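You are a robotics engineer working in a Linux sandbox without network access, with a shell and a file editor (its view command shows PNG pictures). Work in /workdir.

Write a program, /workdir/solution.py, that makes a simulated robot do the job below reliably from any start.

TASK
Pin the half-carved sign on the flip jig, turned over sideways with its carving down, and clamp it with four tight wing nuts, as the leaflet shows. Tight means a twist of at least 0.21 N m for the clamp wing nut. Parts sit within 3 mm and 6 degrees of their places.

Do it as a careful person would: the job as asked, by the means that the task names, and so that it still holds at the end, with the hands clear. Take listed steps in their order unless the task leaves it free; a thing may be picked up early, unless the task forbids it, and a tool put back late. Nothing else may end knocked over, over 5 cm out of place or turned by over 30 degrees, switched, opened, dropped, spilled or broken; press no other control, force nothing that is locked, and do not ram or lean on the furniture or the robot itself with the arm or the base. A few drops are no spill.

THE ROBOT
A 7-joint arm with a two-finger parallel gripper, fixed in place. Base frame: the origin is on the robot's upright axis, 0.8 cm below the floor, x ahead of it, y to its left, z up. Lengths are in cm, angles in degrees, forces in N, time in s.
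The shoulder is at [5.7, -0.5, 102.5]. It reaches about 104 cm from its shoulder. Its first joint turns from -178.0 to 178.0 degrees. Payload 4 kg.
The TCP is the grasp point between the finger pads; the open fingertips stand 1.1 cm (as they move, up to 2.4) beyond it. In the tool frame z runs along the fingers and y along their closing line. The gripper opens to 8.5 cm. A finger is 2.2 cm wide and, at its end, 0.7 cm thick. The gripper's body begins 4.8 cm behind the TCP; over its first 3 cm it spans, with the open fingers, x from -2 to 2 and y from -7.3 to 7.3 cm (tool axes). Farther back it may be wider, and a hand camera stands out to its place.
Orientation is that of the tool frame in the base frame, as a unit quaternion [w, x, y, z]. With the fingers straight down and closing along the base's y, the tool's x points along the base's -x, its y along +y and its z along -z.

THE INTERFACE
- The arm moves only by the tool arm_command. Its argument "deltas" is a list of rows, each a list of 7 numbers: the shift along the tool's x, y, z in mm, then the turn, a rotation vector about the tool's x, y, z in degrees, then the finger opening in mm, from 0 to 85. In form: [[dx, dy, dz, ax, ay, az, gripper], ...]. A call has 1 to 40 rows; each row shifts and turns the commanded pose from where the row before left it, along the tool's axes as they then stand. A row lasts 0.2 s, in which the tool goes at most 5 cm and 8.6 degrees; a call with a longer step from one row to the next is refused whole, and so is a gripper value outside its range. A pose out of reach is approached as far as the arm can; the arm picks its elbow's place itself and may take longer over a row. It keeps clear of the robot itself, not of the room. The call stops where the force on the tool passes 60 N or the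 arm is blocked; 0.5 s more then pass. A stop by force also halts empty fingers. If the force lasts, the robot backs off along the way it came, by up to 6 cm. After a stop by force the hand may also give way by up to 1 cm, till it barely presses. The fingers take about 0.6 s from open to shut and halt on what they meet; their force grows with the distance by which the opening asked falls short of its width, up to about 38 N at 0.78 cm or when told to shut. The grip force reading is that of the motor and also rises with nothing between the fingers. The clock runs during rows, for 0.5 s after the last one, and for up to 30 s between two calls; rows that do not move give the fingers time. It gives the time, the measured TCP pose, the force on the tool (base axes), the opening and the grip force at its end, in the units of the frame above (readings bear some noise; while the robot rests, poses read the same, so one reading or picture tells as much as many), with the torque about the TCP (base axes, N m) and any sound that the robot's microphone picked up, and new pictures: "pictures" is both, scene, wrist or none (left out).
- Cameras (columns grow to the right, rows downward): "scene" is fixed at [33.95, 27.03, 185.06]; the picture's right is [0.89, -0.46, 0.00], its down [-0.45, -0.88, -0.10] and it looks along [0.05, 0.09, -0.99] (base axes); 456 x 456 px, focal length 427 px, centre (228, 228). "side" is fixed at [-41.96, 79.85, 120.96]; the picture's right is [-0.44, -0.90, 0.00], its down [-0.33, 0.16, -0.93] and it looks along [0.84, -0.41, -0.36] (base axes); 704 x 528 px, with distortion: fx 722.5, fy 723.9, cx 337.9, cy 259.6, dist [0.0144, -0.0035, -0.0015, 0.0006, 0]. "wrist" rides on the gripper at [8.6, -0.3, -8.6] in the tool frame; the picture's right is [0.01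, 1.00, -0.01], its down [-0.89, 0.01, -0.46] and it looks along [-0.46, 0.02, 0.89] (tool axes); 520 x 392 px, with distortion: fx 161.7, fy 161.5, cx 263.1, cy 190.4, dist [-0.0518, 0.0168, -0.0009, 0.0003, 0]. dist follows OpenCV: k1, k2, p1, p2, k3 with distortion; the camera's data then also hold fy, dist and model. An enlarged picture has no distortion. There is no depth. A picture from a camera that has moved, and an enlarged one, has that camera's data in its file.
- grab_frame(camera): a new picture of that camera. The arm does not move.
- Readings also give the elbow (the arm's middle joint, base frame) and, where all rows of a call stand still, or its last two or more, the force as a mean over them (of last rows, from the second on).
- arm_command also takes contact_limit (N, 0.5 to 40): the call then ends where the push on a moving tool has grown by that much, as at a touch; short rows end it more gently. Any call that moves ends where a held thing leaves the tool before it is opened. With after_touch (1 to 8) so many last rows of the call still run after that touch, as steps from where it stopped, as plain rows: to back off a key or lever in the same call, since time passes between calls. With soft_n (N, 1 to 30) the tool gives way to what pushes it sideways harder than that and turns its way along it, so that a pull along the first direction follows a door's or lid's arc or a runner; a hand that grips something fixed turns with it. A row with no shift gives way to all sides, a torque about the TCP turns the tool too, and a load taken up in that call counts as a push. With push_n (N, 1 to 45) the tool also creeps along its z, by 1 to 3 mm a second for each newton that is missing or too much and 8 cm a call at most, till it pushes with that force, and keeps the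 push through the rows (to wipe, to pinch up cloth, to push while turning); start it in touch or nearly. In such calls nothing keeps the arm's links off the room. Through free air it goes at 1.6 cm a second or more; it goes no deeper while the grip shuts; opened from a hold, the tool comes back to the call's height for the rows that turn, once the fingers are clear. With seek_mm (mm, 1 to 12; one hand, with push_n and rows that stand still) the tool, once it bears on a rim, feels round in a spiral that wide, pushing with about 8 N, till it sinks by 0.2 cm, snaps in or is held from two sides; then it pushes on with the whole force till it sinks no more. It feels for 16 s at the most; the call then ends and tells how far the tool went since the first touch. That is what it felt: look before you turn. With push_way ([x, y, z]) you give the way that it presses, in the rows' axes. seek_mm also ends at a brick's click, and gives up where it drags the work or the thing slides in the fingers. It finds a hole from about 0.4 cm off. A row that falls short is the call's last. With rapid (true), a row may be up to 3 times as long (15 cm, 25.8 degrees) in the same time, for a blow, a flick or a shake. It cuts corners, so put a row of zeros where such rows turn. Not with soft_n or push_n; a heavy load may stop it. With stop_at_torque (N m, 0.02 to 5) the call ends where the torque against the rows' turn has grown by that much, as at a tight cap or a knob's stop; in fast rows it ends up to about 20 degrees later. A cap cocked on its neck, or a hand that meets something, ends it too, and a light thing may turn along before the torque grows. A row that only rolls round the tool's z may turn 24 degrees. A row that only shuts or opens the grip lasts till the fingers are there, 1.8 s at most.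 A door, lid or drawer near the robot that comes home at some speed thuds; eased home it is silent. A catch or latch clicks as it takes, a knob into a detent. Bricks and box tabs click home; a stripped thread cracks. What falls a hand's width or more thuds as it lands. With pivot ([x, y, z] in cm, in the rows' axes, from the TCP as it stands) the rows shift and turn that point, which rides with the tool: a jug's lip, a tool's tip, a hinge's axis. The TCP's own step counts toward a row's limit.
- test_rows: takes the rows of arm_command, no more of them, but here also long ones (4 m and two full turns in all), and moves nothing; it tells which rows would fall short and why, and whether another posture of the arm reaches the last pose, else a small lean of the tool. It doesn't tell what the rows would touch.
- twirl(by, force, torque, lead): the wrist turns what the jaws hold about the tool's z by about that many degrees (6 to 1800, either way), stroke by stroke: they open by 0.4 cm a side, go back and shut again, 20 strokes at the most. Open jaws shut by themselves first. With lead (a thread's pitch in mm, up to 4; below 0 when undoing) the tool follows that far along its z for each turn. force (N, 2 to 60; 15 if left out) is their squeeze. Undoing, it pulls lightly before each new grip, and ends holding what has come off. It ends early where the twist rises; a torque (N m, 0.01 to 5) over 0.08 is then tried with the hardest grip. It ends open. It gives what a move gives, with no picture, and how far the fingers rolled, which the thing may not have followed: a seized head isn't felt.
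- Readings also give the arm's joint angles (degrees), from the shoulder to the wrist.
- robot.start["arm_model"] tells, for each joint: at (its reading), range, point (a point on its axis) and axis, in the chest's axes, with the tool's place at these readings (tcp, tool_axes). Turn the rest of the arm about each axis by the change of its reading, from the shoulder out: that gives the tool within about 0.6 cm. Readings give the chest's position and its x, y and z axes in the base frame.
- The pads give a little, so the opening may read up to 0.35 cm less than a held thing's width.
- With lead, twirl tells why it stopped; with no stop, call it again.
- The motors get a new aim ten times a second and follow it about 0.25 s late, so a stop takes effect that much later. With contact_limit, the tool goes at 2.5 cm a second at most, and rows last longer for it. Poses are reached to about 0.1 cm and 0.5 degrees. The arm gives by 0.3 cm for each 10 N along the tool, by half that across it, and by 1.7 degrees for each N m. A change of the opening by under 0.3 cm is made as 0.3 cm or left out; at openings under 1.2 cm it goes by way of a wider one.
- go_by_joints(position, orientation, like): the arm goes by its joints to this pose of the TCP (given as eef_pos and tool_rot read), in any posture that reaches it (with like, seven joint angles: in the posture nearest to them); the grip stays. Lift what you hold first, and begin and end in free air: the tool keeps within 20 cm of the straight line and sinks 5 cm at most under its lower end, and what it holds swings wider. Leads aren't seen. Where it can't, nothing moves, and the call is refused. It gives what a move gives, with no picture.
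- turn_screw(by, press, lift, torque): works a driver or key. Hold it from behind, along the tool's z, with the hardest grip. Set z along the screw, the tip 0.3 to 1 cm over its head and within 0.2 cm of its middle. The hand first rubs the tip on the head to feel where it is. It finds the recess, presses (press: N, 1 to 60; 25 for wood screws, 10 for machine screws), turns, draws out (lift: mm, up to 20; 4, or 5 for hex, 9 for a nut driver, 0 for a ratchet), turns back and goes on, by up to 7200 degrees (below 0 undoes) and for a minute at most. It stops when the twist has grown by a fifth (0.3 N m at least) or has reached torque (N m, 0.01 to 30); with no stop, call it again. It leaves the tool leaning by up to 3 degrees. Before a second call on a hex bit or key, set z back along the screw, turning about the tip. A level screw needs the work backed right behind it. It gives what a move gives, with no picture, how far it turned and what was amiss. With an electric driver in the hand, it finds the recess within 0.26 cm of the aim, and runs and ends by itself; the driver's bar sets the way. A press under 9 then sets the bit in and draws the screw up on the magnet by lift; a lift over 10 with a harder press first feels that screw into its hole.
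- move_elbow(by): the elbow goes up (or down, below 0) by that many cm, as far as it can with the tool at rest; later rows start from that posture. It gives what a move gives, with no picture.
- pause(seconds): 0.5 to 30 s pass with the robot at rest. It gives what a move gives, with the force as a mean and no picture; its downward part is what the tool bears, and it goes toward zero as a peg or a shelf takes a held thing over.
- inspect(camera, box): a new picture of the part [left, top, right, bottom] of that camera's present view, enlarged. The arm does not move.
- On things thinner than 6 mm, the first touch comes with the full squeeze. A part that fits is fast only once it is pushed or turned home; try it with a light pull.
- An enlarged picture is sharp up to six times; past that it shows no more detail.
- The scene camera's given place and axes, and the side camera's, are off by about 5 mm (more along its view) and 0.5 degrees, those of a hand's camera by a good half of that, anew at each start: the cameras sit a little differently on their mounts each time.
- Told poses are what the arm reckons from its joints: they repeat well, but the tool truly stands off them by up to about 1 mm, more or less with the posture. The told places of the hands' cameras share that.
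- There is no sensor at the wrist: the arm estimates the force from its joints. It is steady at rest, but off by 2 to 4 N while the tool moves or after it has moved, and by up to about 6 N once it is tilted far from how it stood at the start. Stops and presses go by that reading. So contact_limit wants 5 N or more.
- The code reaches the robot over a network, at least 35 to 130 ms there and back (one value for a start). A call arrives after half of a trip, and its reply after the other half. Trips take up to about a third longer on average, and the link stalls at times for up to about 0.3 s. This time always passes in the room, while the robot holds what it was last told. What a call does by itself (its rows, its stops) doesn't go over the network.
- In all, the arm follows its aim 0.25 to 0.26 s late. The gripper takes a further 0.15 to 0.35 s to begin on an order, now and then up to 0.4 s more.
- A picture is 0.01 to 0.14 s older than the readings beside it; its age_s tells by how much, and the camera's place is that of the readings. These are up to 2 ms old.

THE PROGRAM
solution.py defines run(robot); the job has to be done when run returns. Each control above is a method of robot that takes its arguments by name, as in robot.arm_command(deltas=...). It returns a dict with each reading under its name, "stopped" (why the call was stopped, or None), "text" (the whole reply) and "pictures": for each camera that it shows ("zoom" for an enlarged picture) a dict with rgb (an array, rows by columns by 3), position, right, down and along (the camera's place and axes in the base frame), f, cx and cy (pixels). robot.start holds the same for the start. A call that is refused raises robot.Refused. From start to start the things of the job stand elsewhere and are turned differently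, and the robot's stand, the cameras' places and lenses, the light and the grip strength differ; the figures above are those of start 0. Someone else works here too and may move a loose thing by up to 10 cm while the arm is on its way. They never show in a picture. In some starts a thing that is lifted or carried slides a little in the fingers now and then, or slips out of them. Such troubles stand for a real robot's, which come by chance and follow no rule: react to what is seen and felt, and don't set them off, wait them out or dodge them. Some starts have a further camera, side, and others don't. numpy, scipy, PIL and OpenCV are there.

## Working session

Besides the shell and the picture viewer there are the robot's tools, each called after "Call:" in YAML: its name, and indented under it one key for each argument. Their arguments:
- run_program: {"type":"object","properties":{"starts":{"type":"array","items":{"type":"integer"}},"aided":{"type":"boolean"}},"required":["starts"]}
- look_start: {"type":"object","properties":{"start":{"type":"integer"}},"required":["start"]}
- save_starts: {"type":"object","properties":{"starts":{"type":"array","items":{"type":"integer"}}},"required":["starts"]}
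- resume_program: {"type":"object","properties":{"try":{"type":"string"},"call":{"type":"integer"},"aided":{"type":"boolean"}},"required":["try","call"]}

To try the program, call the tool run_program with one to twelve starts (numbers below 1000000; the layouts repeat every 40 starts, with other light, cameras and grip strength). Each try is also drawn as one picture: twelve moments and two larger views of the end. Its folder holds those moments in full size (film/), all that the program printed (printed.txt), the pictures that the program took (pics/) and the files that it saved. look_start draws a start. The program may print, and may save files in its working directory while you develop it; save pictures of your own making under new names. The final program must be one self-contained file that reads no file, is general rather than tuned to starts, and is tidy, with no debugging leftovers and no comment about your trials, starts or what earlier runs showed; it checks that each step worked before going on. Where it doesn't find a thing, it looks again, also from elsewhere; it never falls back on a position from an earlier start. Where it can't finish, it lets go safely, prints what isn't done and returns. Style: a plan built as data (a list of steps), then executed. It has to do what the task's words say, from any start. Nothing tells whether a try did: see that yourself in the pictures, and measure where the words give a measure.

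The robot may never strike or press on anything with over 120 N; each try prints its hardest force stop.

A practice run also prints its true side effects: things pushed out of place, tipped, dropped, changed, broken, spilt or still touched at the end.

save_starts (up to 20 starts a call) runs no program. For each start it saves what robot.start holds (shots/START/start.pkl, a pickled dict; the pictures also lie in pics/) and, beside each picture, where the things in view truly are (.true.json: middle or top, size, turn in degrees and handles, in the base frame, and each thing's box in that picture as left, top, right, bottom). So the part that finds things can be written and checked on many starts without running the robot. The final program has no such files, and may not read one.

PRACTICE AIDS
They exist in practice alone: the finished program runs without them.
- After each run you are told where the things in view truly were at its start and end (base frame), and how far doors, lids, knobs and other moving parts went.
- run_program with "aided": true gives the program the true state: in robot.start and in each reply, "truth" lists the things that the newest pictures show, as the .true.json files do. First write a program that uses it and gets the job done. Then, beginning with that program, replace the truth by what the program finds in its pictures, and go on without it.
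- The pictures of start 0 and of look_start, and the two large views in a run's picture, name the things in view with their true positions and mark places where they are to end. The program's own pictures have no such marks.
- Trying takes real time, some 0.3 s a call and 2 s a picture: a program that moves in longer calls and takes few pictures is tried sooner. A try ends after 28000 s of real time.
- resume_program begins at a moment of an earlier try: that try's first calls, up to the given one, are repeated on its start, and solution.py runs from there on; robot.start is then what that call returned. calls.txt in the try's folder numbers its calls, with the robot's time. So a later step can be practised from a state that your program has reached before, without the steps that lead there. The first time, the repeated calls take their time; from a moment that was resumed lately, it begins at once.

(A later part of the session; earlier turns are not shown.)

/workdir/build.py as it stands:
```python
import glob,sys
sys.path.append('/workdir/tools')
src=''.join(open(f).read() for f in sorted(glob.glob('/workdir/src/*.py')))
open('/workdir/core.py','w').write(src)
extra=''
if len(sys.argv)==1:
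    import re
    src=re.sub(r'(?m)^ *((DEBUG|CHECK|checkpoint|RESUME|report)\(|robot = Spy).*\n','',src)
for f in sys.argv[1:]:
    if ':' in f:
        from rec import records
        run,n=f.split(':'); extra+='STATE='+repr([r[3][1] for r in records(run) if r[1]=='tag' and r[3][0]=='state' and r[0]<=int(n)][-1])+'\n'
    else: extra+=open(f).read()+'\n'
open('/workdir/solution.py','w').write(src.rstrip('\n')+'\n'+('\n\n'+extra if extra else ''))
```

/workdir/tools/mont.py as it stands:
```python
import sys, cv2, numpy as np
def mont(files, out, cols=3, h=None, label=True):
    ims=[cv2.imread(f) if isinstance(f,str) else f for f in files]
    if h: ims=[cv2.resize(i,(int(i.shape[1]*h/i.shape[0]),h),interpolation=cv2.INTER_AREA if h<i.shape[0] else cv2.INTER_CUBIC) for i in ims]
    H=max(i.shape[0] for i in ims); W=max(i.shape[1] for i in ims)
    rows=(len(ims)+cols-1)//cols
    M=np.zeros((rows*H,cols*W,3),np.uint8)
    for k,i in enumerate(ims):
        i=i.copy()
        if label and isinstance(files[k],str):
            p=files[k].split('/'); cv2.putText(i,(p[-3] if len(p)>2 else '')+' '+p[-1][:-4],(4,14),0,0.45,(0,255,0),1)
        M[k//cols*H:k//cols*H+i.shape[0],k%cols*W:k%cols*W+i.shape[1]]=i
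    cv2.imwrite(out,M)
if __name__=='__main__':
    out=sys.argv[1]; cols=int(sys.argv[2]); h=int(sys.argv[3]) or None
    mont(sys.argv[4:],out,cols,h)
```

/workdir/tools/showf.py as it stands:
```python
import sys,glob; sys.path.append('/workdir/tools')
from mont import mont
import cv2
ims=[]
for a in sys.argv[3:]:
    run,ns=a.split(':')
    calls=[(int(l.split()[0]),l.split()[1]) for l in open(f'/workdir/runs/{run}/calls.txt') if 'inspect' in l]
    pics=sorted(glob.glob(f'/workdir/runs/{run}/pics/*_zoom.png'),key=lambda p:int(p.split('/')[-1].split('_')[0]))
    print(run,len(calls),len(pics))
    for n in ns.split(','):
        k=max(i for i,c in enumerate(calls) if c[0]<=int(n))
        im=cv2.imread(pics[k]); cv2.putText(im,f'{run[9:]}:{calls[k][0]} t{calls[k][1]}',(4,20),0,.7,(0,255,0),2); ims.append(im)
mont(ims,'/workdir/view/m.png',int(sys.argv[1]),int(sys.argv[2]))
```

Call:
run_program:
  starts: [1024,1025,1026,1027,1028,1029,1030,1031,1032,1033,1034,1035]

```text
start 1024: the program ran to its end; ended at 1346 s after 755 calls; force stops 0; side effects: none; picture: runs/053_start1024/film.png
truly, at the start (base frame, cm): flip jig middle [30.3, 43.3, 77.9], turned -29.0 degrees; half-carved sign middle [9.3, 54.7, 80.3], turned 80.0 degrees; dowel pin middle [37.5, 23.0, 76.3], turned -24.0 degrees; dowel pin middle [44.2, 17.9, 76.3], turned 160.0 degrees; toe clamp middle [48.3, 37.4, 76.5], turned 168.0 degrees; toe clamp middle [45.3, 14.9, 76.5], turned -94.0 degrees; toe clamp middle [64.0, 35.9, 74.9], turned 9.0 degrees; toe clamp middle [66.9, 26.6, 74.9], turned -30.0 degrees; clamp wing nut middle [33.2, 23.9, 76.2], turned 154.0 degrees; clamp wing nut middle [41.2, 32.0, 76.2], turned 169.0 degrees; clamp wing nut middle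 [53.2, 33.0, 76.2], turned -30.0 degrees; clamp wing nut middle [52.7, 25.0, 76.2], turned 165.0 degrees; clamp board middle [46.9, 28.2, 74.8], turned -38.0 degrees
truly, at the end (base frame, cm): flip jig middle [27.7, 42.8, 77.9], turned -42.0 degrees; half-carved sign middle [27.7, 42.8, 79.8], turned 138.0 degrees; dowel pin middle [31.8, 47.4, 79.8], turned 5.0 degrees; dowel pin middle [23.5, 38.2, 79.8], turned 112.0 degrees; toe clamp middle [31.4, 52.2, 80.1], turned -42.0 degrees; toe clamp middle [36.6, 47.4, 80.1], turned -42.0 degrees; toe clamp middle [24.0, 33.4, 80.1], turned 137.0 degrees; toe clamp middle [18.7, 38.3, 80.1], turned 137.0 degrees; clamp wing nut middle [36.6, 47.4, 81.6], turned 161.0 degrees; clamp wing nut middle [18.7, 38.2, 81.6], turned -165.0 degrees; clamp wing nut middle [31.3, 52.1, 81.6], turned -10.0 degrees; clamp wing nut middle [24.0, 33.5, 81.6], turned -178.0 degrees; clamp board middle [46.9, 28.2, 74.8], turned -38.0 degrees; batten board middle [8.5, 55.3, 76.8], turned -23.0 degrees
The sign is pinned and clamped.

start 1025: the program ran to its end; ended at 1483 s after 783 calls; force stops 0; side effects: none; picture: runs/053_start1025/film.png
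truly, at the start (base frame, cm): flip jig middle [54.9, 36.7, 77.4], turned -51.0 degrees; half-carved sign middle [47.3, 59.1, 79.4], turned 43.0 degrees; dowel pin middle [56.2, 9.9, 75.7], turned -158.0 degrees; dowel pin middle [61.4, 3.0, 75.7], turned -167.0 degrees; toe clamp middle [69.3, 21.1, 75.9], turned -49.0 degrees; toe clamp middle [70.9, 10.8, 75.9], turned 51.0 degrees; toe clamp middle [88.6, 15.5, 74.3], turned 43.0 degrees; toe clamp middle [64.8, -2.9, 75.4], turned -104.0 degrees; clamp wing nut middle [59.3, 14.0, 75.6], turned 134.0 degrees; clamp wing nut middle [61.3, 17.2, 75.6], turned -57.0 degrees; clamp wing nut middle [70.2, 4.6, 75.6], turned 4.0 degrees; clamp wing nut middle [78.6, 11.2, 75.6], turned -38.0 degrees; clamp board middle [66.9, 12.6, 74.1], turned -53.0 degrees
truly, at the end (base frame, cm): flip jig middle [54.9, 36.6, 77.4], turned -51.0 degrees; half-carved sign middle [54.9, 36.6, 79.3], turned 129.0 degrees; dowel pin middle [49.9, 32.7, 79.3], turned -130.0 degrees; dowel pin middle [59.9, 40.6, 79.3], turned -131.0 degrees; toe clamp middle [64.7, 39.8, 79.7], turned -51.0 degrees; toe clamp middle [45.0, 33.4, 79.7], turned 129.0 degrees; toe clamp middle [49.6, 27.7, 79.7], turned 128.0 degrees; toe clamp middle [60.2, 45.6, 79.7], turned -52.0 degrees; clamp wing nut middle [45.0, 33.5, 81.2], turned -34.0 degrees; clamp wing nut middle [64.7, 39.8, 81.2], turned 149.0 degrees; clamp wing nut middle [60.1, 45.6, 81.2], turned -28.0 degrees; clamp wing nut middle [49.6, 27.7, 81.2], turned 154.0 degrees; clamp board middle [66.9, 12.6, 74.1], turned -53.0 degrees; batten board middle [47.7, 60.5, 76.1], turned -86.0 degrees; leaflet middle [84.3, 51.2, 86.6], turned -64.0 degrees
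put on clamp 2: a part is not where it was seen
The sign is pinned and clamped.

start 1026: the program ran to its end; ended at 1200 s after 648 calls; force stops 0; side effects: none; picture: runs/053_start1026/film.png
truly, at the start (base frame, cm): flip jig middle [25.8, 55.4, 77.8], turned 176.0 degrees; half-carved sign middle [4.2, 61.3, 80.0], turned -151.0 degrees; dowel pin middle [40.4, 32.4, 76.0], turned 125.0 degrees; dowel pin middle [47.6, 26.5, 76.0], turned 47.0 degrees; toe clamp middle [48.9, 44.7, 76.2], turned -71.0 degrees; toe clamp middle [55.8, 36.9, 76.2], turned -79.0 degrees; toe clamp middle [53.8, 52.1, 76.2], turned 50.0 degrees; toe clamp middle [62.8, 42.1, 76.2], turned -32.0 degrees; clamp wing nut middle [45.5, 25.9, 75.9], turned -22.0 degrees; clamp wing nut middle [43.1, 40.3, 75.9], turned 164.0 degrees; clamp wing nut middle [53.0, 28.5, 75.9], turned 132.0 degrees; clamp wing nut middle [54.7, 23.3, 74.1], turned 109.0 degrees; clamp board middle [50.9, 37.8, 74.3], turned -40.0 degrees
truly, at the end (base frame, cm): flip jig middle [25.8, 55.4, 77.8], turned 176.0 degrees; half-carved sign middle [25.7, 55.4, 79.9], turned -4.0 degrees; dowel pin middle [25.3, 48.6, 79.9], turned 148.0 degrees; dowel pin middle [26.2, 62.2, 79.9], turned 53.0 degrees; toe clamp middle [30.4, 65.5, 80.2], turned -4.0 degrees; toe clamp middle [21.2, 45.3, 80.2], turned 176.0 degrees; toe clamp middle [22.5, 66.0, 80.2], turned -4.0 degrees; toe clamp middle [29.0, 44.8, 80.2], turned 176.0 degrees; clamp wing nut middle [30.4, 65.5, 81.9], turned 28.0 degrees; clamp wing nut middle [21.1, 45.3, 81.9], turned -156.0 degrees; clamp wing nut middle [29.0, 44.8, 81.9], turned -155.0 degrees; clamp wing nut middle [22.5, 66.0, 81.9],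 turned -156.0 degrees; batten board middle [2.7, 63.4, 76.4], turned -9.0 degrees; leaflet middle [51.5, 76.0, 86.7], turned -22.0 degrees; clamp board middle [50.9, 37.8, 74.3], turned -40.0 degrees
The sign is pinned and clamped.

start 1027: the program ran to its end; ended at 1261 s after 653 calls; force stops 0; side effects: none; picture: runs/053_start1027/film.png
truly, at the start (base frame, cm): flip jig middle [46.1, 31.4, 79.0], turned -42.0 degrees; half-carved sign middle [31.4, 55.7, 80.9], turned 43.0 degrees; dowel pin middle [50.1, 8.7, 77.3], turned -56.0 degrees; dowel pin middle [55.9, 1.6, 77.3], turned 67.0 degrees; toe clamp middle [57.4, 14.4, 77.5], turned 121.0 degrees; toe clamp middle [66.7, -1.9, 75.7], turned 119.0 degrees; toe clamp middle [80.8, 12.2, 76.6], turned 73.0 degrees; toe clamp middle [71.0, 13.2, 77.5], turned -119.0 degrees; clamp wing nut middle [49.8, 12.7, 77.1], turned -132.0 degrees; clamp wing nut middle [46.3, 9.6, 77.1], turned 16.0 degrees; clamp wing nut middle [75.7, 3.5, 75.4], turned 38.0 degrees; clamp wing nut middle [56.2, -2.6, 77.1], turned -4.0 degrees; clamp board middle [61.3, 11.9, 75.6], turned -51.0 degrees
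truly, at the end (base frame, cm): flip jig middle [46.0, 31.3, 79.0], turned -42.0 degrees; half-carved sign middle [46.0, 31.3, 81.1], turned 138.0 degrees; dowel pin middle [41.5, 26.3, 81.1], turned -39.0 degrees; dowel pin middle [50.6, 36.3, 81.1], turned 114.0 degrees; toe clamp middle [55.7, 36.3, 81.4], turned -42.0 degrees; toe clamp middle [50.0, 41.5, 81.4], turned -42.0 degrees; toe clamp middle [42.1, 21.1, 81.4], turned 138.0 degrees; toe clamp middle [36.2, 26.2, 81.4], turned 139.0 degrees; clamp wing nut middle [42.1, 21.1, 83.1], turned -49.0 degrees; clamp wing nut middle [50.0, 41.5, 83.1], turned 144.0 degrees; clamp wing nut middle [36.3, 26.3, 83.1], turned 148.0 degrees; clamp wing nut middle [55.8, 36.3, 83.1], turned -45.0 degrees; clamp board middle [61.3, 11.9, 75.6], turned -51.0 degrees; batten board middle [33.5, 56.7, 77.5], turned -67.0 degrees; leaflet middle [77.1, 43.6, 88.0], turned -52.0 degrees
The sign is pinned and clamped.

start 1028: the program ran to its end; ended at 660 s after 395 calls; force stops 0; side effects: flip sign on the floor; picture: runs/053_start1028/film.png
truly, at the start (base frame, cm): flip jig middle [29.5, 42.8, 77.2], turned -116.0 degrees; half-carved sign middle [9.7, 53.7, 79.3], turned 21.0 degrees; dowel pin middle [46.1, 24.9, 75.6], turned 64.0 degrees; dowel pin middle [53.6, 20.5, 75.6], turned 54.0 degrees; toe clamp middle [52.8, 34.0, 75.7], turned 163.0 degrees; toe clamp middle [70.0, 28.2, 74.1], turned -137.0 degrees; toe clamp middle [58.8, 43.5, 75.7], turned 122.0 degrees; toe clamp middle [56.3, 24.8, 75.7], turned 7.0 degrees; clamp wing nut middle [46.1, 31.7, 75.4], turned 119.0 degrees; clamp wing nut middle [43.4, 26.1, 75.4], turned 57.0 degrees; clamp wing nut middle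 [59.3, 11.0, 73.8], turned 8.0 degrees; clamp wing nut middle [55.7, 17.1, 75.4], turned -177.0 degrees; clamp board middle [55.0, 31.4, 74.0], turned -31.0 degrees
truly, at the end (base frame, cm): flip jig middle [29.3, 42.6, 77.2], turned -115.0 degrees; half-carved sign middle [-4.1, 69.9, 2.8], turned 107.0 degrees; dowel pin middle [35.1, 39.9, 79.2], turned 98.0 degrees; dowel pin middle [23.6, 45.3, 79.1], turned 86.0 degrees; toe clamp middle [52.8, 34.0, 75.7], turned 163.0 degrees; toe clamp middle [70.0, 28.2, 74.1], turned -137.0 degrees; toe clamp middle [58.8, 43.5, 75.7], turned 122.0 degrees; toe clamp middle [56.3, 24.8, 75.7], turned 7.0 degrees; clamp wing nut middle [46.1, 31.7, 75.4], turned 119.0 degrees; clamp wing nut middle [43.4, 26.1, 75.4], turned 57.0 degrees; clamp wing nut middle [59.3, 11.0, 73.8], turned 8.0 degrees; clamp wing nut middle [55.7, 17.1, 75.4], turned -177.0 degrees; batten board middle [7.7, 55.8, 75.9], turned -26.0 degrees; leaflet middle [52.3, 71.6, 86.4], turned -47.0 degrees
turn the sign over onto the pins: the hand doesn't hold the part
turn the sign over onto the pins: the sign is not to be seen
turn the sign over onto the pins: the sign is not to be seen
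turn the sign over onto the pins: the sign is not to be seen
turn the sign over onto the pins: the sign is not to be seen
turn the sign over onto the pins: the sign is not to be seen
turn the sign over onto the pins: the sign is not to be seen
turn the sign over onto the pins: the sign is not to be seen
turn the sign over onto the pins: the sign is not to be seen
Not done: turn the sign over onto the pins, put on clamp 1, put on clamp 2, put on clamp 3, put on clamp 4, screw down nut 1, screw down nut 2, screw down nut 3, screw down nut 4

start 1029: the simulator could not run this start; take another

start 1030: the program ran to its end; ended at 1238 s after 680 calls; force stops 0; side effects: none; picture: runs/053_start1030/film.png
truly, at the start (base frame, cm): flip jig middle [32.2, 49.3, 77.1], turned 155.0 degrees; half-carved sign middle [5.8, 61.8, 79.6], turned 124.0 degrees; dowel pin middle [45.3, 28.0, 75.5], turned -62.0 degrees; dowel pin middle [53.4, 25.1, 75.5], turned -151.0 degrees; toe clamp middle [47.8, 41.8, 75.7], turned -166.0 degrees; toe clamp middle [55.6, 37.0, 75.7], turned -10.0 degrees; toe clamp middle [71.3, 49.6, 74.0], turned 104.0 degrees; toe clamp middle [67.7, 37.8, 74.0], turned 157.0 degrees; clamp wing nut middle [42.6, 29.5, 75.3], turned -123.0 degrees; clamp wing nut middle [49.1, 32.9, 75.3], turned 149.0 degrees; clamp wing nut middle [58.0, 26.6, 75.3], turned -149.0 degrees; clamp wing nut middle [65.5, 24.5, 73.7], turned -21.0 degrees; clamp board middle [52.7, 36.0, 73.9], turned -20.0 degrees
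truly, at the end (base frame, cm): flip jig middle [32.3, 49.3, 77.1], turned 155.0 degrees; half-carved sign middle [32.3, 49.3, 79.0], turned -25.0 degrees; dowel pin middle [29.6, 43.6, 79.0], turned -22.0 degrees; dowel pin middle [34.9, 55.0, 79.0], turned -118.0 degrees; toe clamp middle [39.5, 56.5, 79.4], turned -25.0 degrees; toe clamp middle [25.0, 42.1, 79.4], turned 155.0 degrees; toe clamp middle [33.0, 59.5, 79.4], turned -25.0 degrees; toe clamp middle [31.5, 39.0, 79.4], turned 156.0 degrees; clamp wing nut middle [31.6, 39.1, 80.9], turned 105.0 degrees; clamp wing nut middle [25.0, 42.2, 80.9], turned -55.0 degrees; clamp wing nut middle [33.0, 59.5, 80.9], turned 119.0 degrees; clamp wing nut middle [39.5, 56.4, 80.9], turned 123.0 degrees; leaflet middle [51.6, 71.1, 86.4], turned -24.0 degrees; batten board middle [6.8, 60.8, 76.1], turned -61.0 degrees; clamp board middle [52.7, 36.0, 73.9], turned -20.0 degrees
The sign is pinned and clamped.

start 1031: the program ran to its end; ended at 1336 s after 745 calls; force stops 0; side effects: none; picture: runs/053_start1031/film.png
truly, at the start (base frame, cm): flip jig middle [46.9, 41.9, 78.8], turned -39.0 degrees; half-carved sign middle [28.5, 60.7, 80.4], turned -4.0 degrees; dowel pin middle [53.7, 17.7, 77.0], turned -93.0 degrees; dowel pin middle [61.1, 11.5, 77.0], turned 6.0 degrees; toe clamp middle [66.0, 32.5, 77.2], turned -174.0 degrees; toe clamp middle [72.0, 7.3, 75.4], turned 52.0 degrees; toe clamp middle [74.3, 38.0, 75.4], turned 45.0 degrees; toe clamp middle [64.6, 19.9, 77.2], turned 175.0 degrees; clamp wing nut middle [60.7, 25.5, 76.8], turned -34.0 degrees; clamp wing nut middle [57.3, 16.8, 76.8], turned -37.0 degrees; clamp wing nut middle [80.2, 22.0,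 75.0], turned -132.0 degrees; clamp wing nut middle [70.6, 23.4, 76.8], turned -128.0 degrees
truly, at the end (base frame, cm): flip jig middle [46.9, 41.9, 78.8], turned -39.0 degrees; half-carved sign middle [47.0, 41.9, 81.0], turned 141.0 degrees; dowel pin middle [42.6, 36.4, 81.0], turned -59.0 degrees; dowel pin middle [51.4, 47.4, 81.0], turned 33.0 degrees; toe clamp middle [50.4, 52.8, 81.4], turned -39.0 degrees; toe clamp middle [56.8, 47.7, 81.4], turned -39.0 degrees; toe clamp middle [43.4, 31.0, 81.4], turned 142.0 degrees; toe clamp middle [37.1, 36.1, 81.4], turned 141.0 degrees; clamp wing nut middle [56.8, 47.7, 83.1], turned 127.0 degrees; clamp wing nut middle [37.1, 36.1, 83.1], turned 125.0 degrees; clamp wing nut middle [43.4, 31.0, 83.1], turned 113.0 degrees; clamp wing nut middle [50.4, 52.8, 83.1], turned 130.0 degrees; clamp board middle [64.6, 23.2, 75.3], turned -40.0 degrees; batten board middle [29.4, 59.0, 77.1], turned -41.0 degrees; leaflet middle [68.7, 62.1, 87.6], turned -39.0 degrees
put on clamp 2: a part is no longer where it was measured
The sign is pinned and clamped.

start 1032: the program ran to its end; ended at 1226 s after 641 calls; force stops 0; side effects: none; picture: runs/053_start1032/film.png
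truly, at the start (base frame, cm): flip jig middle [29.4, 42.2, 78.7], turned -53.0 degrees; half-carved sign middle [15.1, 62.3, 81.0], turned -42.0 degrees; dowel pin middle [37.3, 18.2, 77.1], turned 123.0 degrees; dowel pin middle [42.7, 11.6, 77.1], turned 36.0 degrees; toe clamp middle [43.2, 22.6, 77.2], turned 8.0 degrees; toe clamp middle [58.2, 11.1, 75.6], turned 140.0 degrees; toe clamp middle [66.9, 26.9, 75.6], turned 8.0 degrees; toe clamp middle [52.5, 18.3, 77.2], turned 130.0 degrees; clamp wing nut middle [49.1, 29.2, 76.9], turned 53.0 degrees; clamp wing nut middle [31.4, 24.2, 75.4], turned 30.0 degrees; clamp wing nut middle [43.7, 8.1, 76.9], turned 146.0 degrees; clamp wing nut middle [64.3, 17.2, 75.3], turned -14.0 degrees; batten board middle [14.6, 64.2, 77.6], turned -59.0 degrees
truly, at the end (base frame, cm): flip jig middle [29.3, 42.2, 78.7], turned -53.0 degrees; half-carved sign middle [29.3, 42.2, 80.6], turned 127.0 degrees; dowel pin middle [34.3, 46.0, 80.6], turned 157.0 degrees; dowel pin middle [24.3, 38.5, 80.6], turned 68.0 degrees; toe clamp middle [34.8, 50.8, 81.0], turned -54.0 degrees; toe clamp middle [39.1, 45.0, 81.0], turned -54.0 degrees; toe clamp middle [19.5, 39.4, 81.0], turned 127.0 degrees; toe clamp middle [23.8, 33.6, 81.0], turned 126.0 degrees; clamp wing nut middle [19.5, 39.4, 82.5], turned -86.0 degrees; clamp wing nut middle [23.8, 33.6, 82.5], turned 92.0 degrees; clamp wing nut middle [39.1, 45.0, 82.5], turned -101.0 degrees; clamp wing nut middle [34.8, 50.8, 82.5], turned 96.0 degrees; clamp board middle [47.8, 21.2, 75.5], turned -51.0 degrees; batten board middle [14.6, 64.2, 77.6], turned -59.0 degrees; leaflet middle [52.8, 56.6, 88.0], turned -45.0 degrees
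The sign is pinned and clamped.

start 1033: the program ran to its end; ended at 1245 s after 687 calls; force stops 0; side effects: none; picture: runs/053_start1033/film.png
truly, at the start (base frame, cm): flip jig middle [35.6, 53.7, 78.8], turned 149.0 degrees; half-carved sign middle [8.4, 67.2, 80.6], turned 159.0 degrees; dowel pin middle [51.0, 26.2, 77.0], turned 86.0 degrees; dowel pin middle [60.3, 23.5, 77.0], turned -169.0 degrees; toe clamp middle [52.5, 41.6, 77.2], turned -123.0 degrees; toe clamp middle [66.1, 28.7, 77.2], turned 167.0 degrees; toe clamp middle [57.7, 44.8, 77.2], turned 57.0 degrees; toe clamp middle [61.6, 32.9, 77.2], turned 145.0 degrees; clamp wing nut middle [47.6, 26.9, 76.8], turned -26.0 degrees; clamp wing nut middle [50.3, 36.5, 76.8], turned -71.0 degrees; clamp wing nut middle [74.7, 40.5, 75.0], turned 152.0 degrees; clamp wing nut middle [63.6, 24.1, 76.8], turned 94.0 degrees; clamp board middle [58.8, 35.8, 75.2], turned -16.0 degrees
truly, at the end (base frame, cm): flip jig middle [35.2, 53.4, 78.8], turned 148.0 degrees; half-carved sign middle [35.2, 53.4, 81.0], turned -32.0 degrees; dowel pin middle [31.4, 47.3, 81.0], turned 79.0 degrees; dowel pin middle [39.0, 59.4, 81.0], turned -139.0 degrees; toe clamp middle [44.4, 60.3, 81.4], turned -32.0 degrees; toe clamp middle [37.5, 64.6, 81.4], turned -32.0 degrees; toe clamp middle [26.0, 46.4, 81.4], turned 147.0 degrees; toe clamp middle [32.9, 42.0, 81.4], turned 147.0 degrees; clamp wing nut middle [32.9, 42.0, 83.1], turned 169.0 degrees; clamp wing nut middle [44.4, 60.3, 83.1], turned 167.0 degrees; clamp wing nut middle [37.5, 64.7, 83.1], turned -12.0 degrees; clamp wing nut middle [26.0, 46.4, 83.1], turned 6.0 degrees; leaflet middle [56.7, 76.6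, 87.6], turned -25.0 degrees; batten board middle [8.1, 65.9, 77.1], turned -39.0 degrees; clamp board middle [58.8, 35.8, 75.2], turned -16.0 degrees
The sign is pinned and clamped.

start 1034: the program ran to its end; ended at 1329 s after 715 calls; force stops 0; side effects: none; picture: runs/053_start1034/film.png
truly, at the start (base frame, cm): flip jig middle [33.9, 38.9, 79.0], turned -45.0 degrees; half-carved sign middle [19.6, 63.8, 80.7], turned 54.0 degrees; dowel pin middle [38.6, 17.3, 77.2], turned -33.0 degrees; dowel pin middle [43.9, 9.3, 77.2], turned 162.0 degrees; toe clamp middle [49.6, 29.4, 77.4], turned -74.0 degrees; toe clamp middle [55.1, 18.5, 77.4], turned -141.0 degrees; toe clamp middle [58.1, 29.1, 77.4], turned 31.0 degrees; toe clamp middle [62.0, 20.1, 77.4], turned -177.0 degrees; clamp wing nut middle [39.8, 23.6, 77.1], turned 152.0 degrees; clamp wing nut middle [48.7, 20.9, 77.1], turned -166.0 degrees; clamp wing nut middle [44.2, 6.2, 77.1], turned -98.0 degrees; clamp wing nut middle [56.1, 7.8, 75.2], turned 59.0 degrees; clamp board middle [50.6, 19.5, 75.5], turned -57.0 degrees
truly, at the end (base frame, cm): flip jig middle [34.0, 38.9, 79.0], turned -45.0 degrees; half-carved sign middle [34.0, 38.9, 81.2], turned 135.0 degrees; dowel pin middle [39.0, 43.9, 81.2], turned -7.0 degrees; dowel pin middle [29.0, 33.9, 81.2], turned -97.0 degrees; toe clamp middle [44.5, 43.6, 81.6], turned -45.0 degrees; toe clamp middle [23.5, 34.2, 81.6], turned 135.0 degrees; toe clamp middle [38.7, 49.3, 81.6], turned -45.0 degrees; toe clamp middle [29.2, 28.4, 81.6], turned 135.0 degrees; clamp wing nut middle [23.6, 34.2, 83.3], turned 154.0 degrees; clamp wing nut middle [38.7, 49.3, 83.3], turned 150.0 degrees; clamp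 wing nut middle [44.4, 43.5, 83.3], turned -40.0 degrees; clamp wing nut middle [29.3, 28.5, 83.3], turned 137.0 degrees; clamp board middle [50.6, 19.5, 75.5], turned -57.0 degrees; batten board middle [18.0, 63.1, 77.3], turned -57.0 degrees; leaflet middle [58.8, 56.1, 87.8], turned -42.0 degrees
truly, parts that move: brown mailer front wall turns from 90 (shut) to 0 (open) degrees: 0 at the start, 0 to 0 on the way, 0 at the end
screw down nut 4: a part is not where it was seen
The sign is pinned and clamped.

start 1035: the program ran to its end; ended at 1321 s after 710 calls; force stops 0; side effects: none; picture: runs/053_start1035/film.png
truly, at the start (base frame, cm): flip jig middle [53.3, 32.7, 77.9], turned -137.0 degrees; half-carved sign middle [31.8, 48.0, 79.8], turned -68.0 degrees; dowel pin middle [56.7, 4.1, 76.3], turned -55.0 degrees; dowel pin middle [62.2, -2.6, 76.3], turned 147.0 degrees; toe clamp middle [68.1, 10.2, 76.5], turned -152.0 degrees; toe clamp middle [77.6, 3.7, 76.5], turned 113.0 degrees; toe clamp middle [75.4, 23.3, 74.8], turned 134.0 degrees; toe clamp middle [63.0, -6.6, 76.5], turned 172.0 degrees; clamp wing nut middle [51.1, 5.0, 75.2], turned 163.0 degrees; clamp wing nut middle [63.4, 8.9, 76.2], turned 63.0 degrees; clamp wing nut middle [77.0, 10.2, 76.2], turned 98.0 degrees; clamp wing nut middle [71.5, 5.3, 76.2], turned 141.0 degrees; batten board middle [30.5, 49.1, 76.6], turned -21.0 degrees
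truly, at the end (base frame, cm): flip jig middle [53.2, 32.7, 77.9], turned -137.0 degrees; half-carved sign middle [53.2, 32.7, 79.9], turned 43.0 degrees; dowel pin middle [57.6, 28.1, 79.9], turned -30.0 degrees; dowel pin middle [48.8, 37.4, 79.9], turned -122.0 degrees; toe clamp middle [49.1, 42.3, 80.2], turned 43.0 degrees; toe clamp middle [57.1, 23.2, 80.2], turned -137.0 degrees; toe clamp middle [43.9, 37.2, 80.2], turned 43.0 degrees; toe clamp middle [62.5, 28.2, 80.2], turned -136.0 degrees; clamp wing nut middle [43.9, 37.2, 81.8], turned -154.0 degrees; clamp wing nut middle [62.5, 28.2, 81.8], turned -177.0 degrees; clamp wing nut middle [49.2, 42.2, 81.8], turned -156.0 degrees; clamp wing nut middle [57.1, 23.2, 81.8], turned -164.0 degrees; batten board middle [30.5, 49.1, 76.6], turned -21.0 degrees; leaflet middle [73.9, 47.9, 87.2], turned -51.0 degrees; clamp board middle [67.9, 7.5, 74.7], turned -52.0 degrees
screw down nut 4: the arm fell short of a pose
The sign is pinned and clamped.
```

View /workdir/runs/053_start1028/film.png

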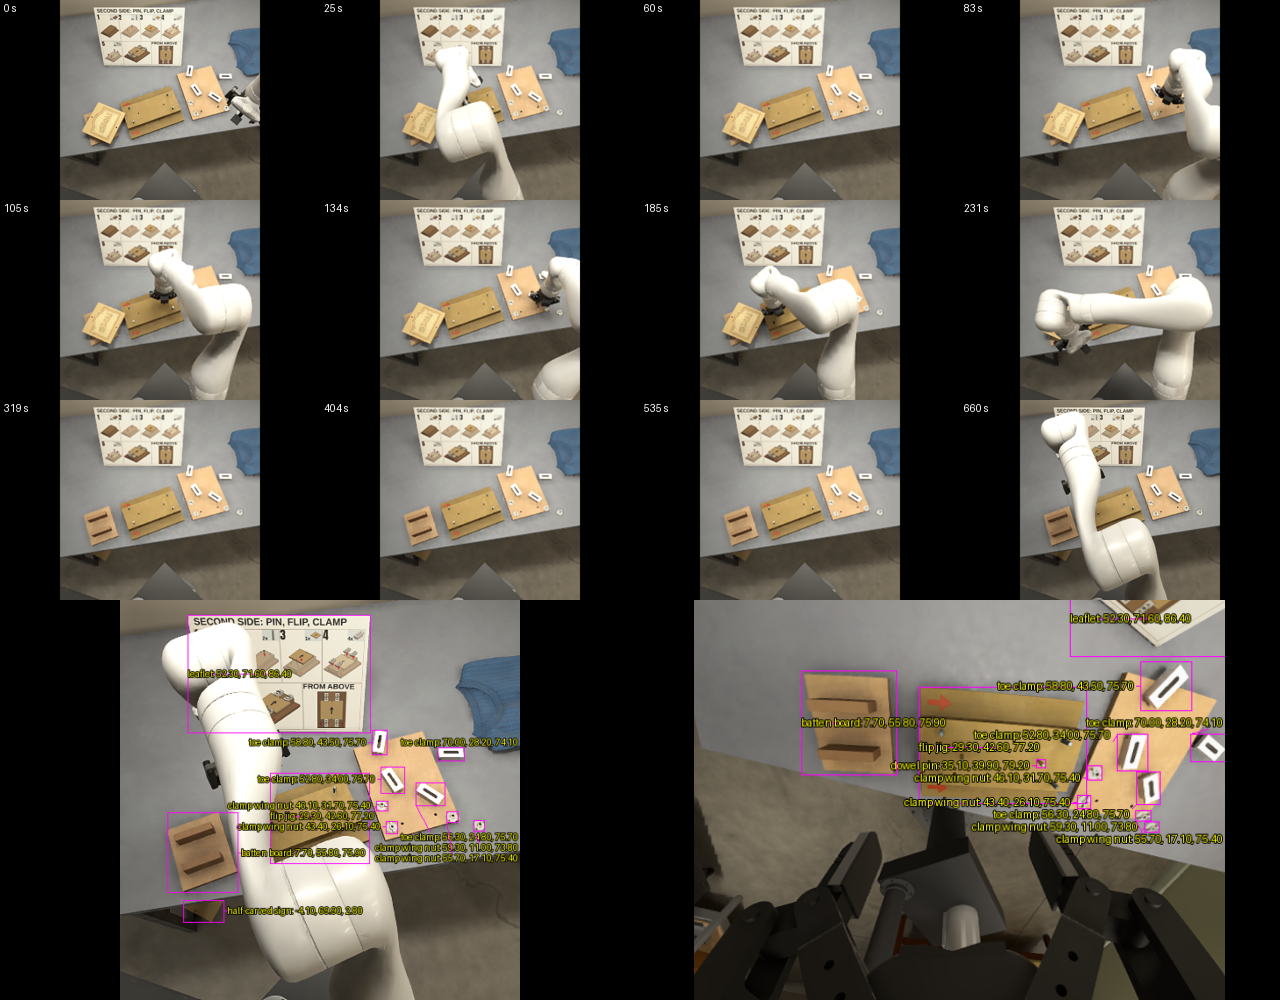

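```bash
cd /workdir; md5sum solution.py; awk '$2>150 && $2<520' runs/053_start1028/calls.txt | awk '{printf "%s:%d%s ", $1,$2,substr($4,1,1)}'; echo
```

```text
593fc330ad83a406b134c32bf8fd38b9  solution.py
110:151a 111:152a 112:154a 113:156a 114:158a 115:159a 116:161a 117:163a 118:164a 119:164i 120:164i 121:165a 122:166a 123:167a 124:168a 125:185a 126:187a 127:188a 128:190a 129:192a 130:193a 131:195a 132:195a 133:197a 134:198a 135:200a 136:202a 137:204a 138:206a 139:207a 140:209a 141:211a 142:213a 143:214a 144:215a 145:219a 146:219i 147:220a 148:228a 149:229a 150:229i 151:230a 152:231a 153:232a 154:236g 155:237a 156:238a 157:239a 158:240a 159:240i 160:240i 161:266a 162:268a 163:271a 164:278a 165:278i 166:278i 167:283a 168:286a 169:287a 170:291a 171:292a 172:292i 173:292i 174:296a 175:298a 176:301a 177:303a 178:305a 179:308a 180:315g 181:316a 182:316i 183:316i 184:317a 185:317i 186:317i 187:318a 188:318i 189:319i 190:322a 191:331g 192:332a 193:332i 194:332i 195:339a 196:339i 197:339i 198:343a 199:343i 200:343i 201:347a 202:347i 203:347i 204:350a 205:352a 206:353a 207:359g 208:360a 209:360i 210:361i 211:362a 212:362i 213:362i 214:363a 215:363i 216:363i 217:367a 218:375g 219:376a 220:377i 221:377i 222:384a 223:384i 224:384i 225:387a 226:387i 227:388i 228:392a 229:392i 230:392i 231:395a 232:397a 233:397a 234:404g 235:405a 236:405i 237:405i 238:406a 239:406i 240:406i 241:407a 242:407i 243:408i 244:411a 245:419g 246:420a 247:420i 248:421i 249:427a 250:427i 251:427i 252:431a 253:431i 254:431i 255:435a 256:435i 257:435i 258:438a 259:440a 260:441a 261:447g 262:448a 263:448i 264:448i 265:449a 266:449i 267:450i 268:450a 269:450i 270:451i 271:454a 272:463g 273:464a 274:464i 275:464i 276:470a 277:470i 278:471i 279:475a 280:475i 281:475i 282:479a 283:479i 284:479i 285:483a 286:485a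 287:485a 288:492g 289:493a 290:493i 291:493i 292:494a 293:494i 294:494i 295:495a 296:495i 297:496i 298:499a 299:507g 300:508a 301:508i 302:509i 303:515a 304:515i 305:515i 306:519a 307:519i 308:519i 
```

```bash
cd /workdir && python3 tools/showf.py 2 420 053_start1028:165,166,172,173
```

```text
053_start1028 159 159
```

View /workdir/view/m.png

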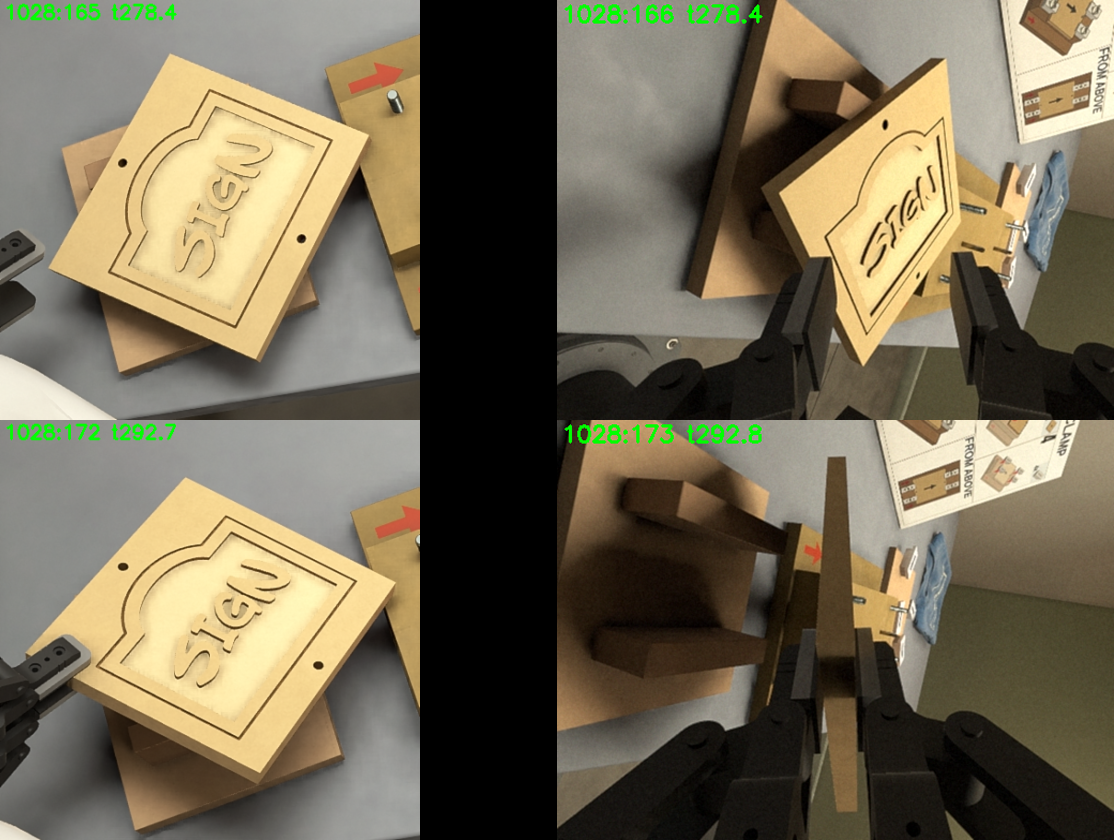

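```bash
cd /workdir && cat > solution.py <<'E'
def run(robot):
    s=robot.start
    print({k:s.get(k) for k in ('clock','stopped','eef_pos','tool_rot','width','finger_force','ft_force','joint angles','sound')})
    print(s['text'][:300])
    for c in ('scene','wrist'):
        print([(t['centre'],t['tilt']) for t in robot.grab_frame(camera=c)['truth'] if 'sign' in t['name']])
E
```

```text
(no output)
```

Call:
resume_program:
  try: "053_start1028"
  call: 174
  aided: true

```text
start 1028: the program ran to its end; ended at 296 s after 2 calls; force stops 0; side effects: flip sign on the floor; picture: runs/054_start1028/film.png
truly, at the start (base frame, cm): flip jig middle [29.5, 42.8, 77.2], turned -116.0 degrees; half-carved sign middle [9.7, 53.7, 79.3], turned 21.0 degrees; dowel pin middle [46.1, 24.9, 75.6], turned 64.0 degrees; dowel pin middle [53.6, 20.5, 75.6], turned 54.0 degrees; toe clamp middle [52.8, 34.0, 75.7], turned 163.0 degrees; toe clamp middle [70.0, 28.2, 74.1], turned -137.0 degrees; toe clamp middle [58.8, 43.5, 75.7], turned 122.0 degrees; toe clamp middle [56.3, 24.8, 75.7], turned 7.0 degrees; clamp wing nut middle [46.1, 31.7, 75.4], turned 119.0 degrees; clamp wing nut middle [43.4, 26.1, 75.4], turned 57.0 degrees; clamp wing nut middle [59.3, 11.0, 73.8], turned 8.0 degrees; clamp wing nut middle [55.7, 17.1, 75.4], turned -177.0 degrees; clamp board middle [55.0, 31.4, 74.0], turned -31.0 degrees
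truly, at the end (base frame, cm): flip jig middle [29.3, 42.6, 77.2], turned -115.0 degrees; half-carved sign middle [-15.3, 65.8, 77.3], turned -24.0 degrees; dowel pin middle [35.1, 39.9, 79.2], turned 98.0 degrees; dowel pin middle [23.6, 45.3, 79.1], turned 86.0 degrees; toe clamp middle [52.8, 34.0, 75.7], turned 163.0 degrees; toe clamp middle [70.0, 28.2, 74.1], turned -137.0 degrees; toe clamp middle [58.8, 43.5, 75.7], turned 122.0 degrees; toe clamp middle [56.3, 24.8, 75.7], turned 7.0 degrees; clamp wing nut middle [46.1, 31.7, 75.4], turned 119.0 degrees; clamp wing nut middle [43.4, 26.1, 75.4], turned 57.0 degrees; clamp wing nut middle [59.3, 11.0, 73.8], turned 8.0 degrees; clamp wing nut middle [55.7, 17.1, 75.4], turned -177.0 degrees; batten board middle [7.6, 55.8, 75.9], turned -26.0 degrees
{'clock': 296.2, 'stopped': 'stopped in row 16: the held thing left the tool; the commanded pose is now the measured one', 'eef_pos': [1.55, 53.99, 108.18], 'tool_rot': [0.031, 0.67, 0.74, 0.037], 'width': 0.0, 'finger_force': 26.3, 'ft_force': [1.0, 0.2, 1.1], 'joint angles': [79.0, 38.4, -44.1, 54.3, 31.1, 97.0, -17.3], 'sound': None}
clock: 296.2
eef_pos: [1.55, 53.99, 108.18]
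tool_rot: [0.031, 0.67, 0.74, 0.037]
ft_force: [1.0, 0.2, 1.1]
ft_torque: [-0.06, 0.11, -0.04]
width: 0.0
finger_force: 26.3
joint angles: [79.0, 38.4, -44.1, 54.3, 31.1, 97.0, -17.3]
elbow: [11.6, 25.19, 135.7]
joints allow a turn about the tool's z of: [
[([-9.4, 66.4, 82.5], 48)]
[([-14.1, 66.1, 79.0], 29)]
```

```bash
cd /workdir && cp solution.py exp/t_peek.py && python3 build.py && md5sum solution.py
```

```text
593fc330ad83a406b134c32bf8fd38b9  solution.py
```

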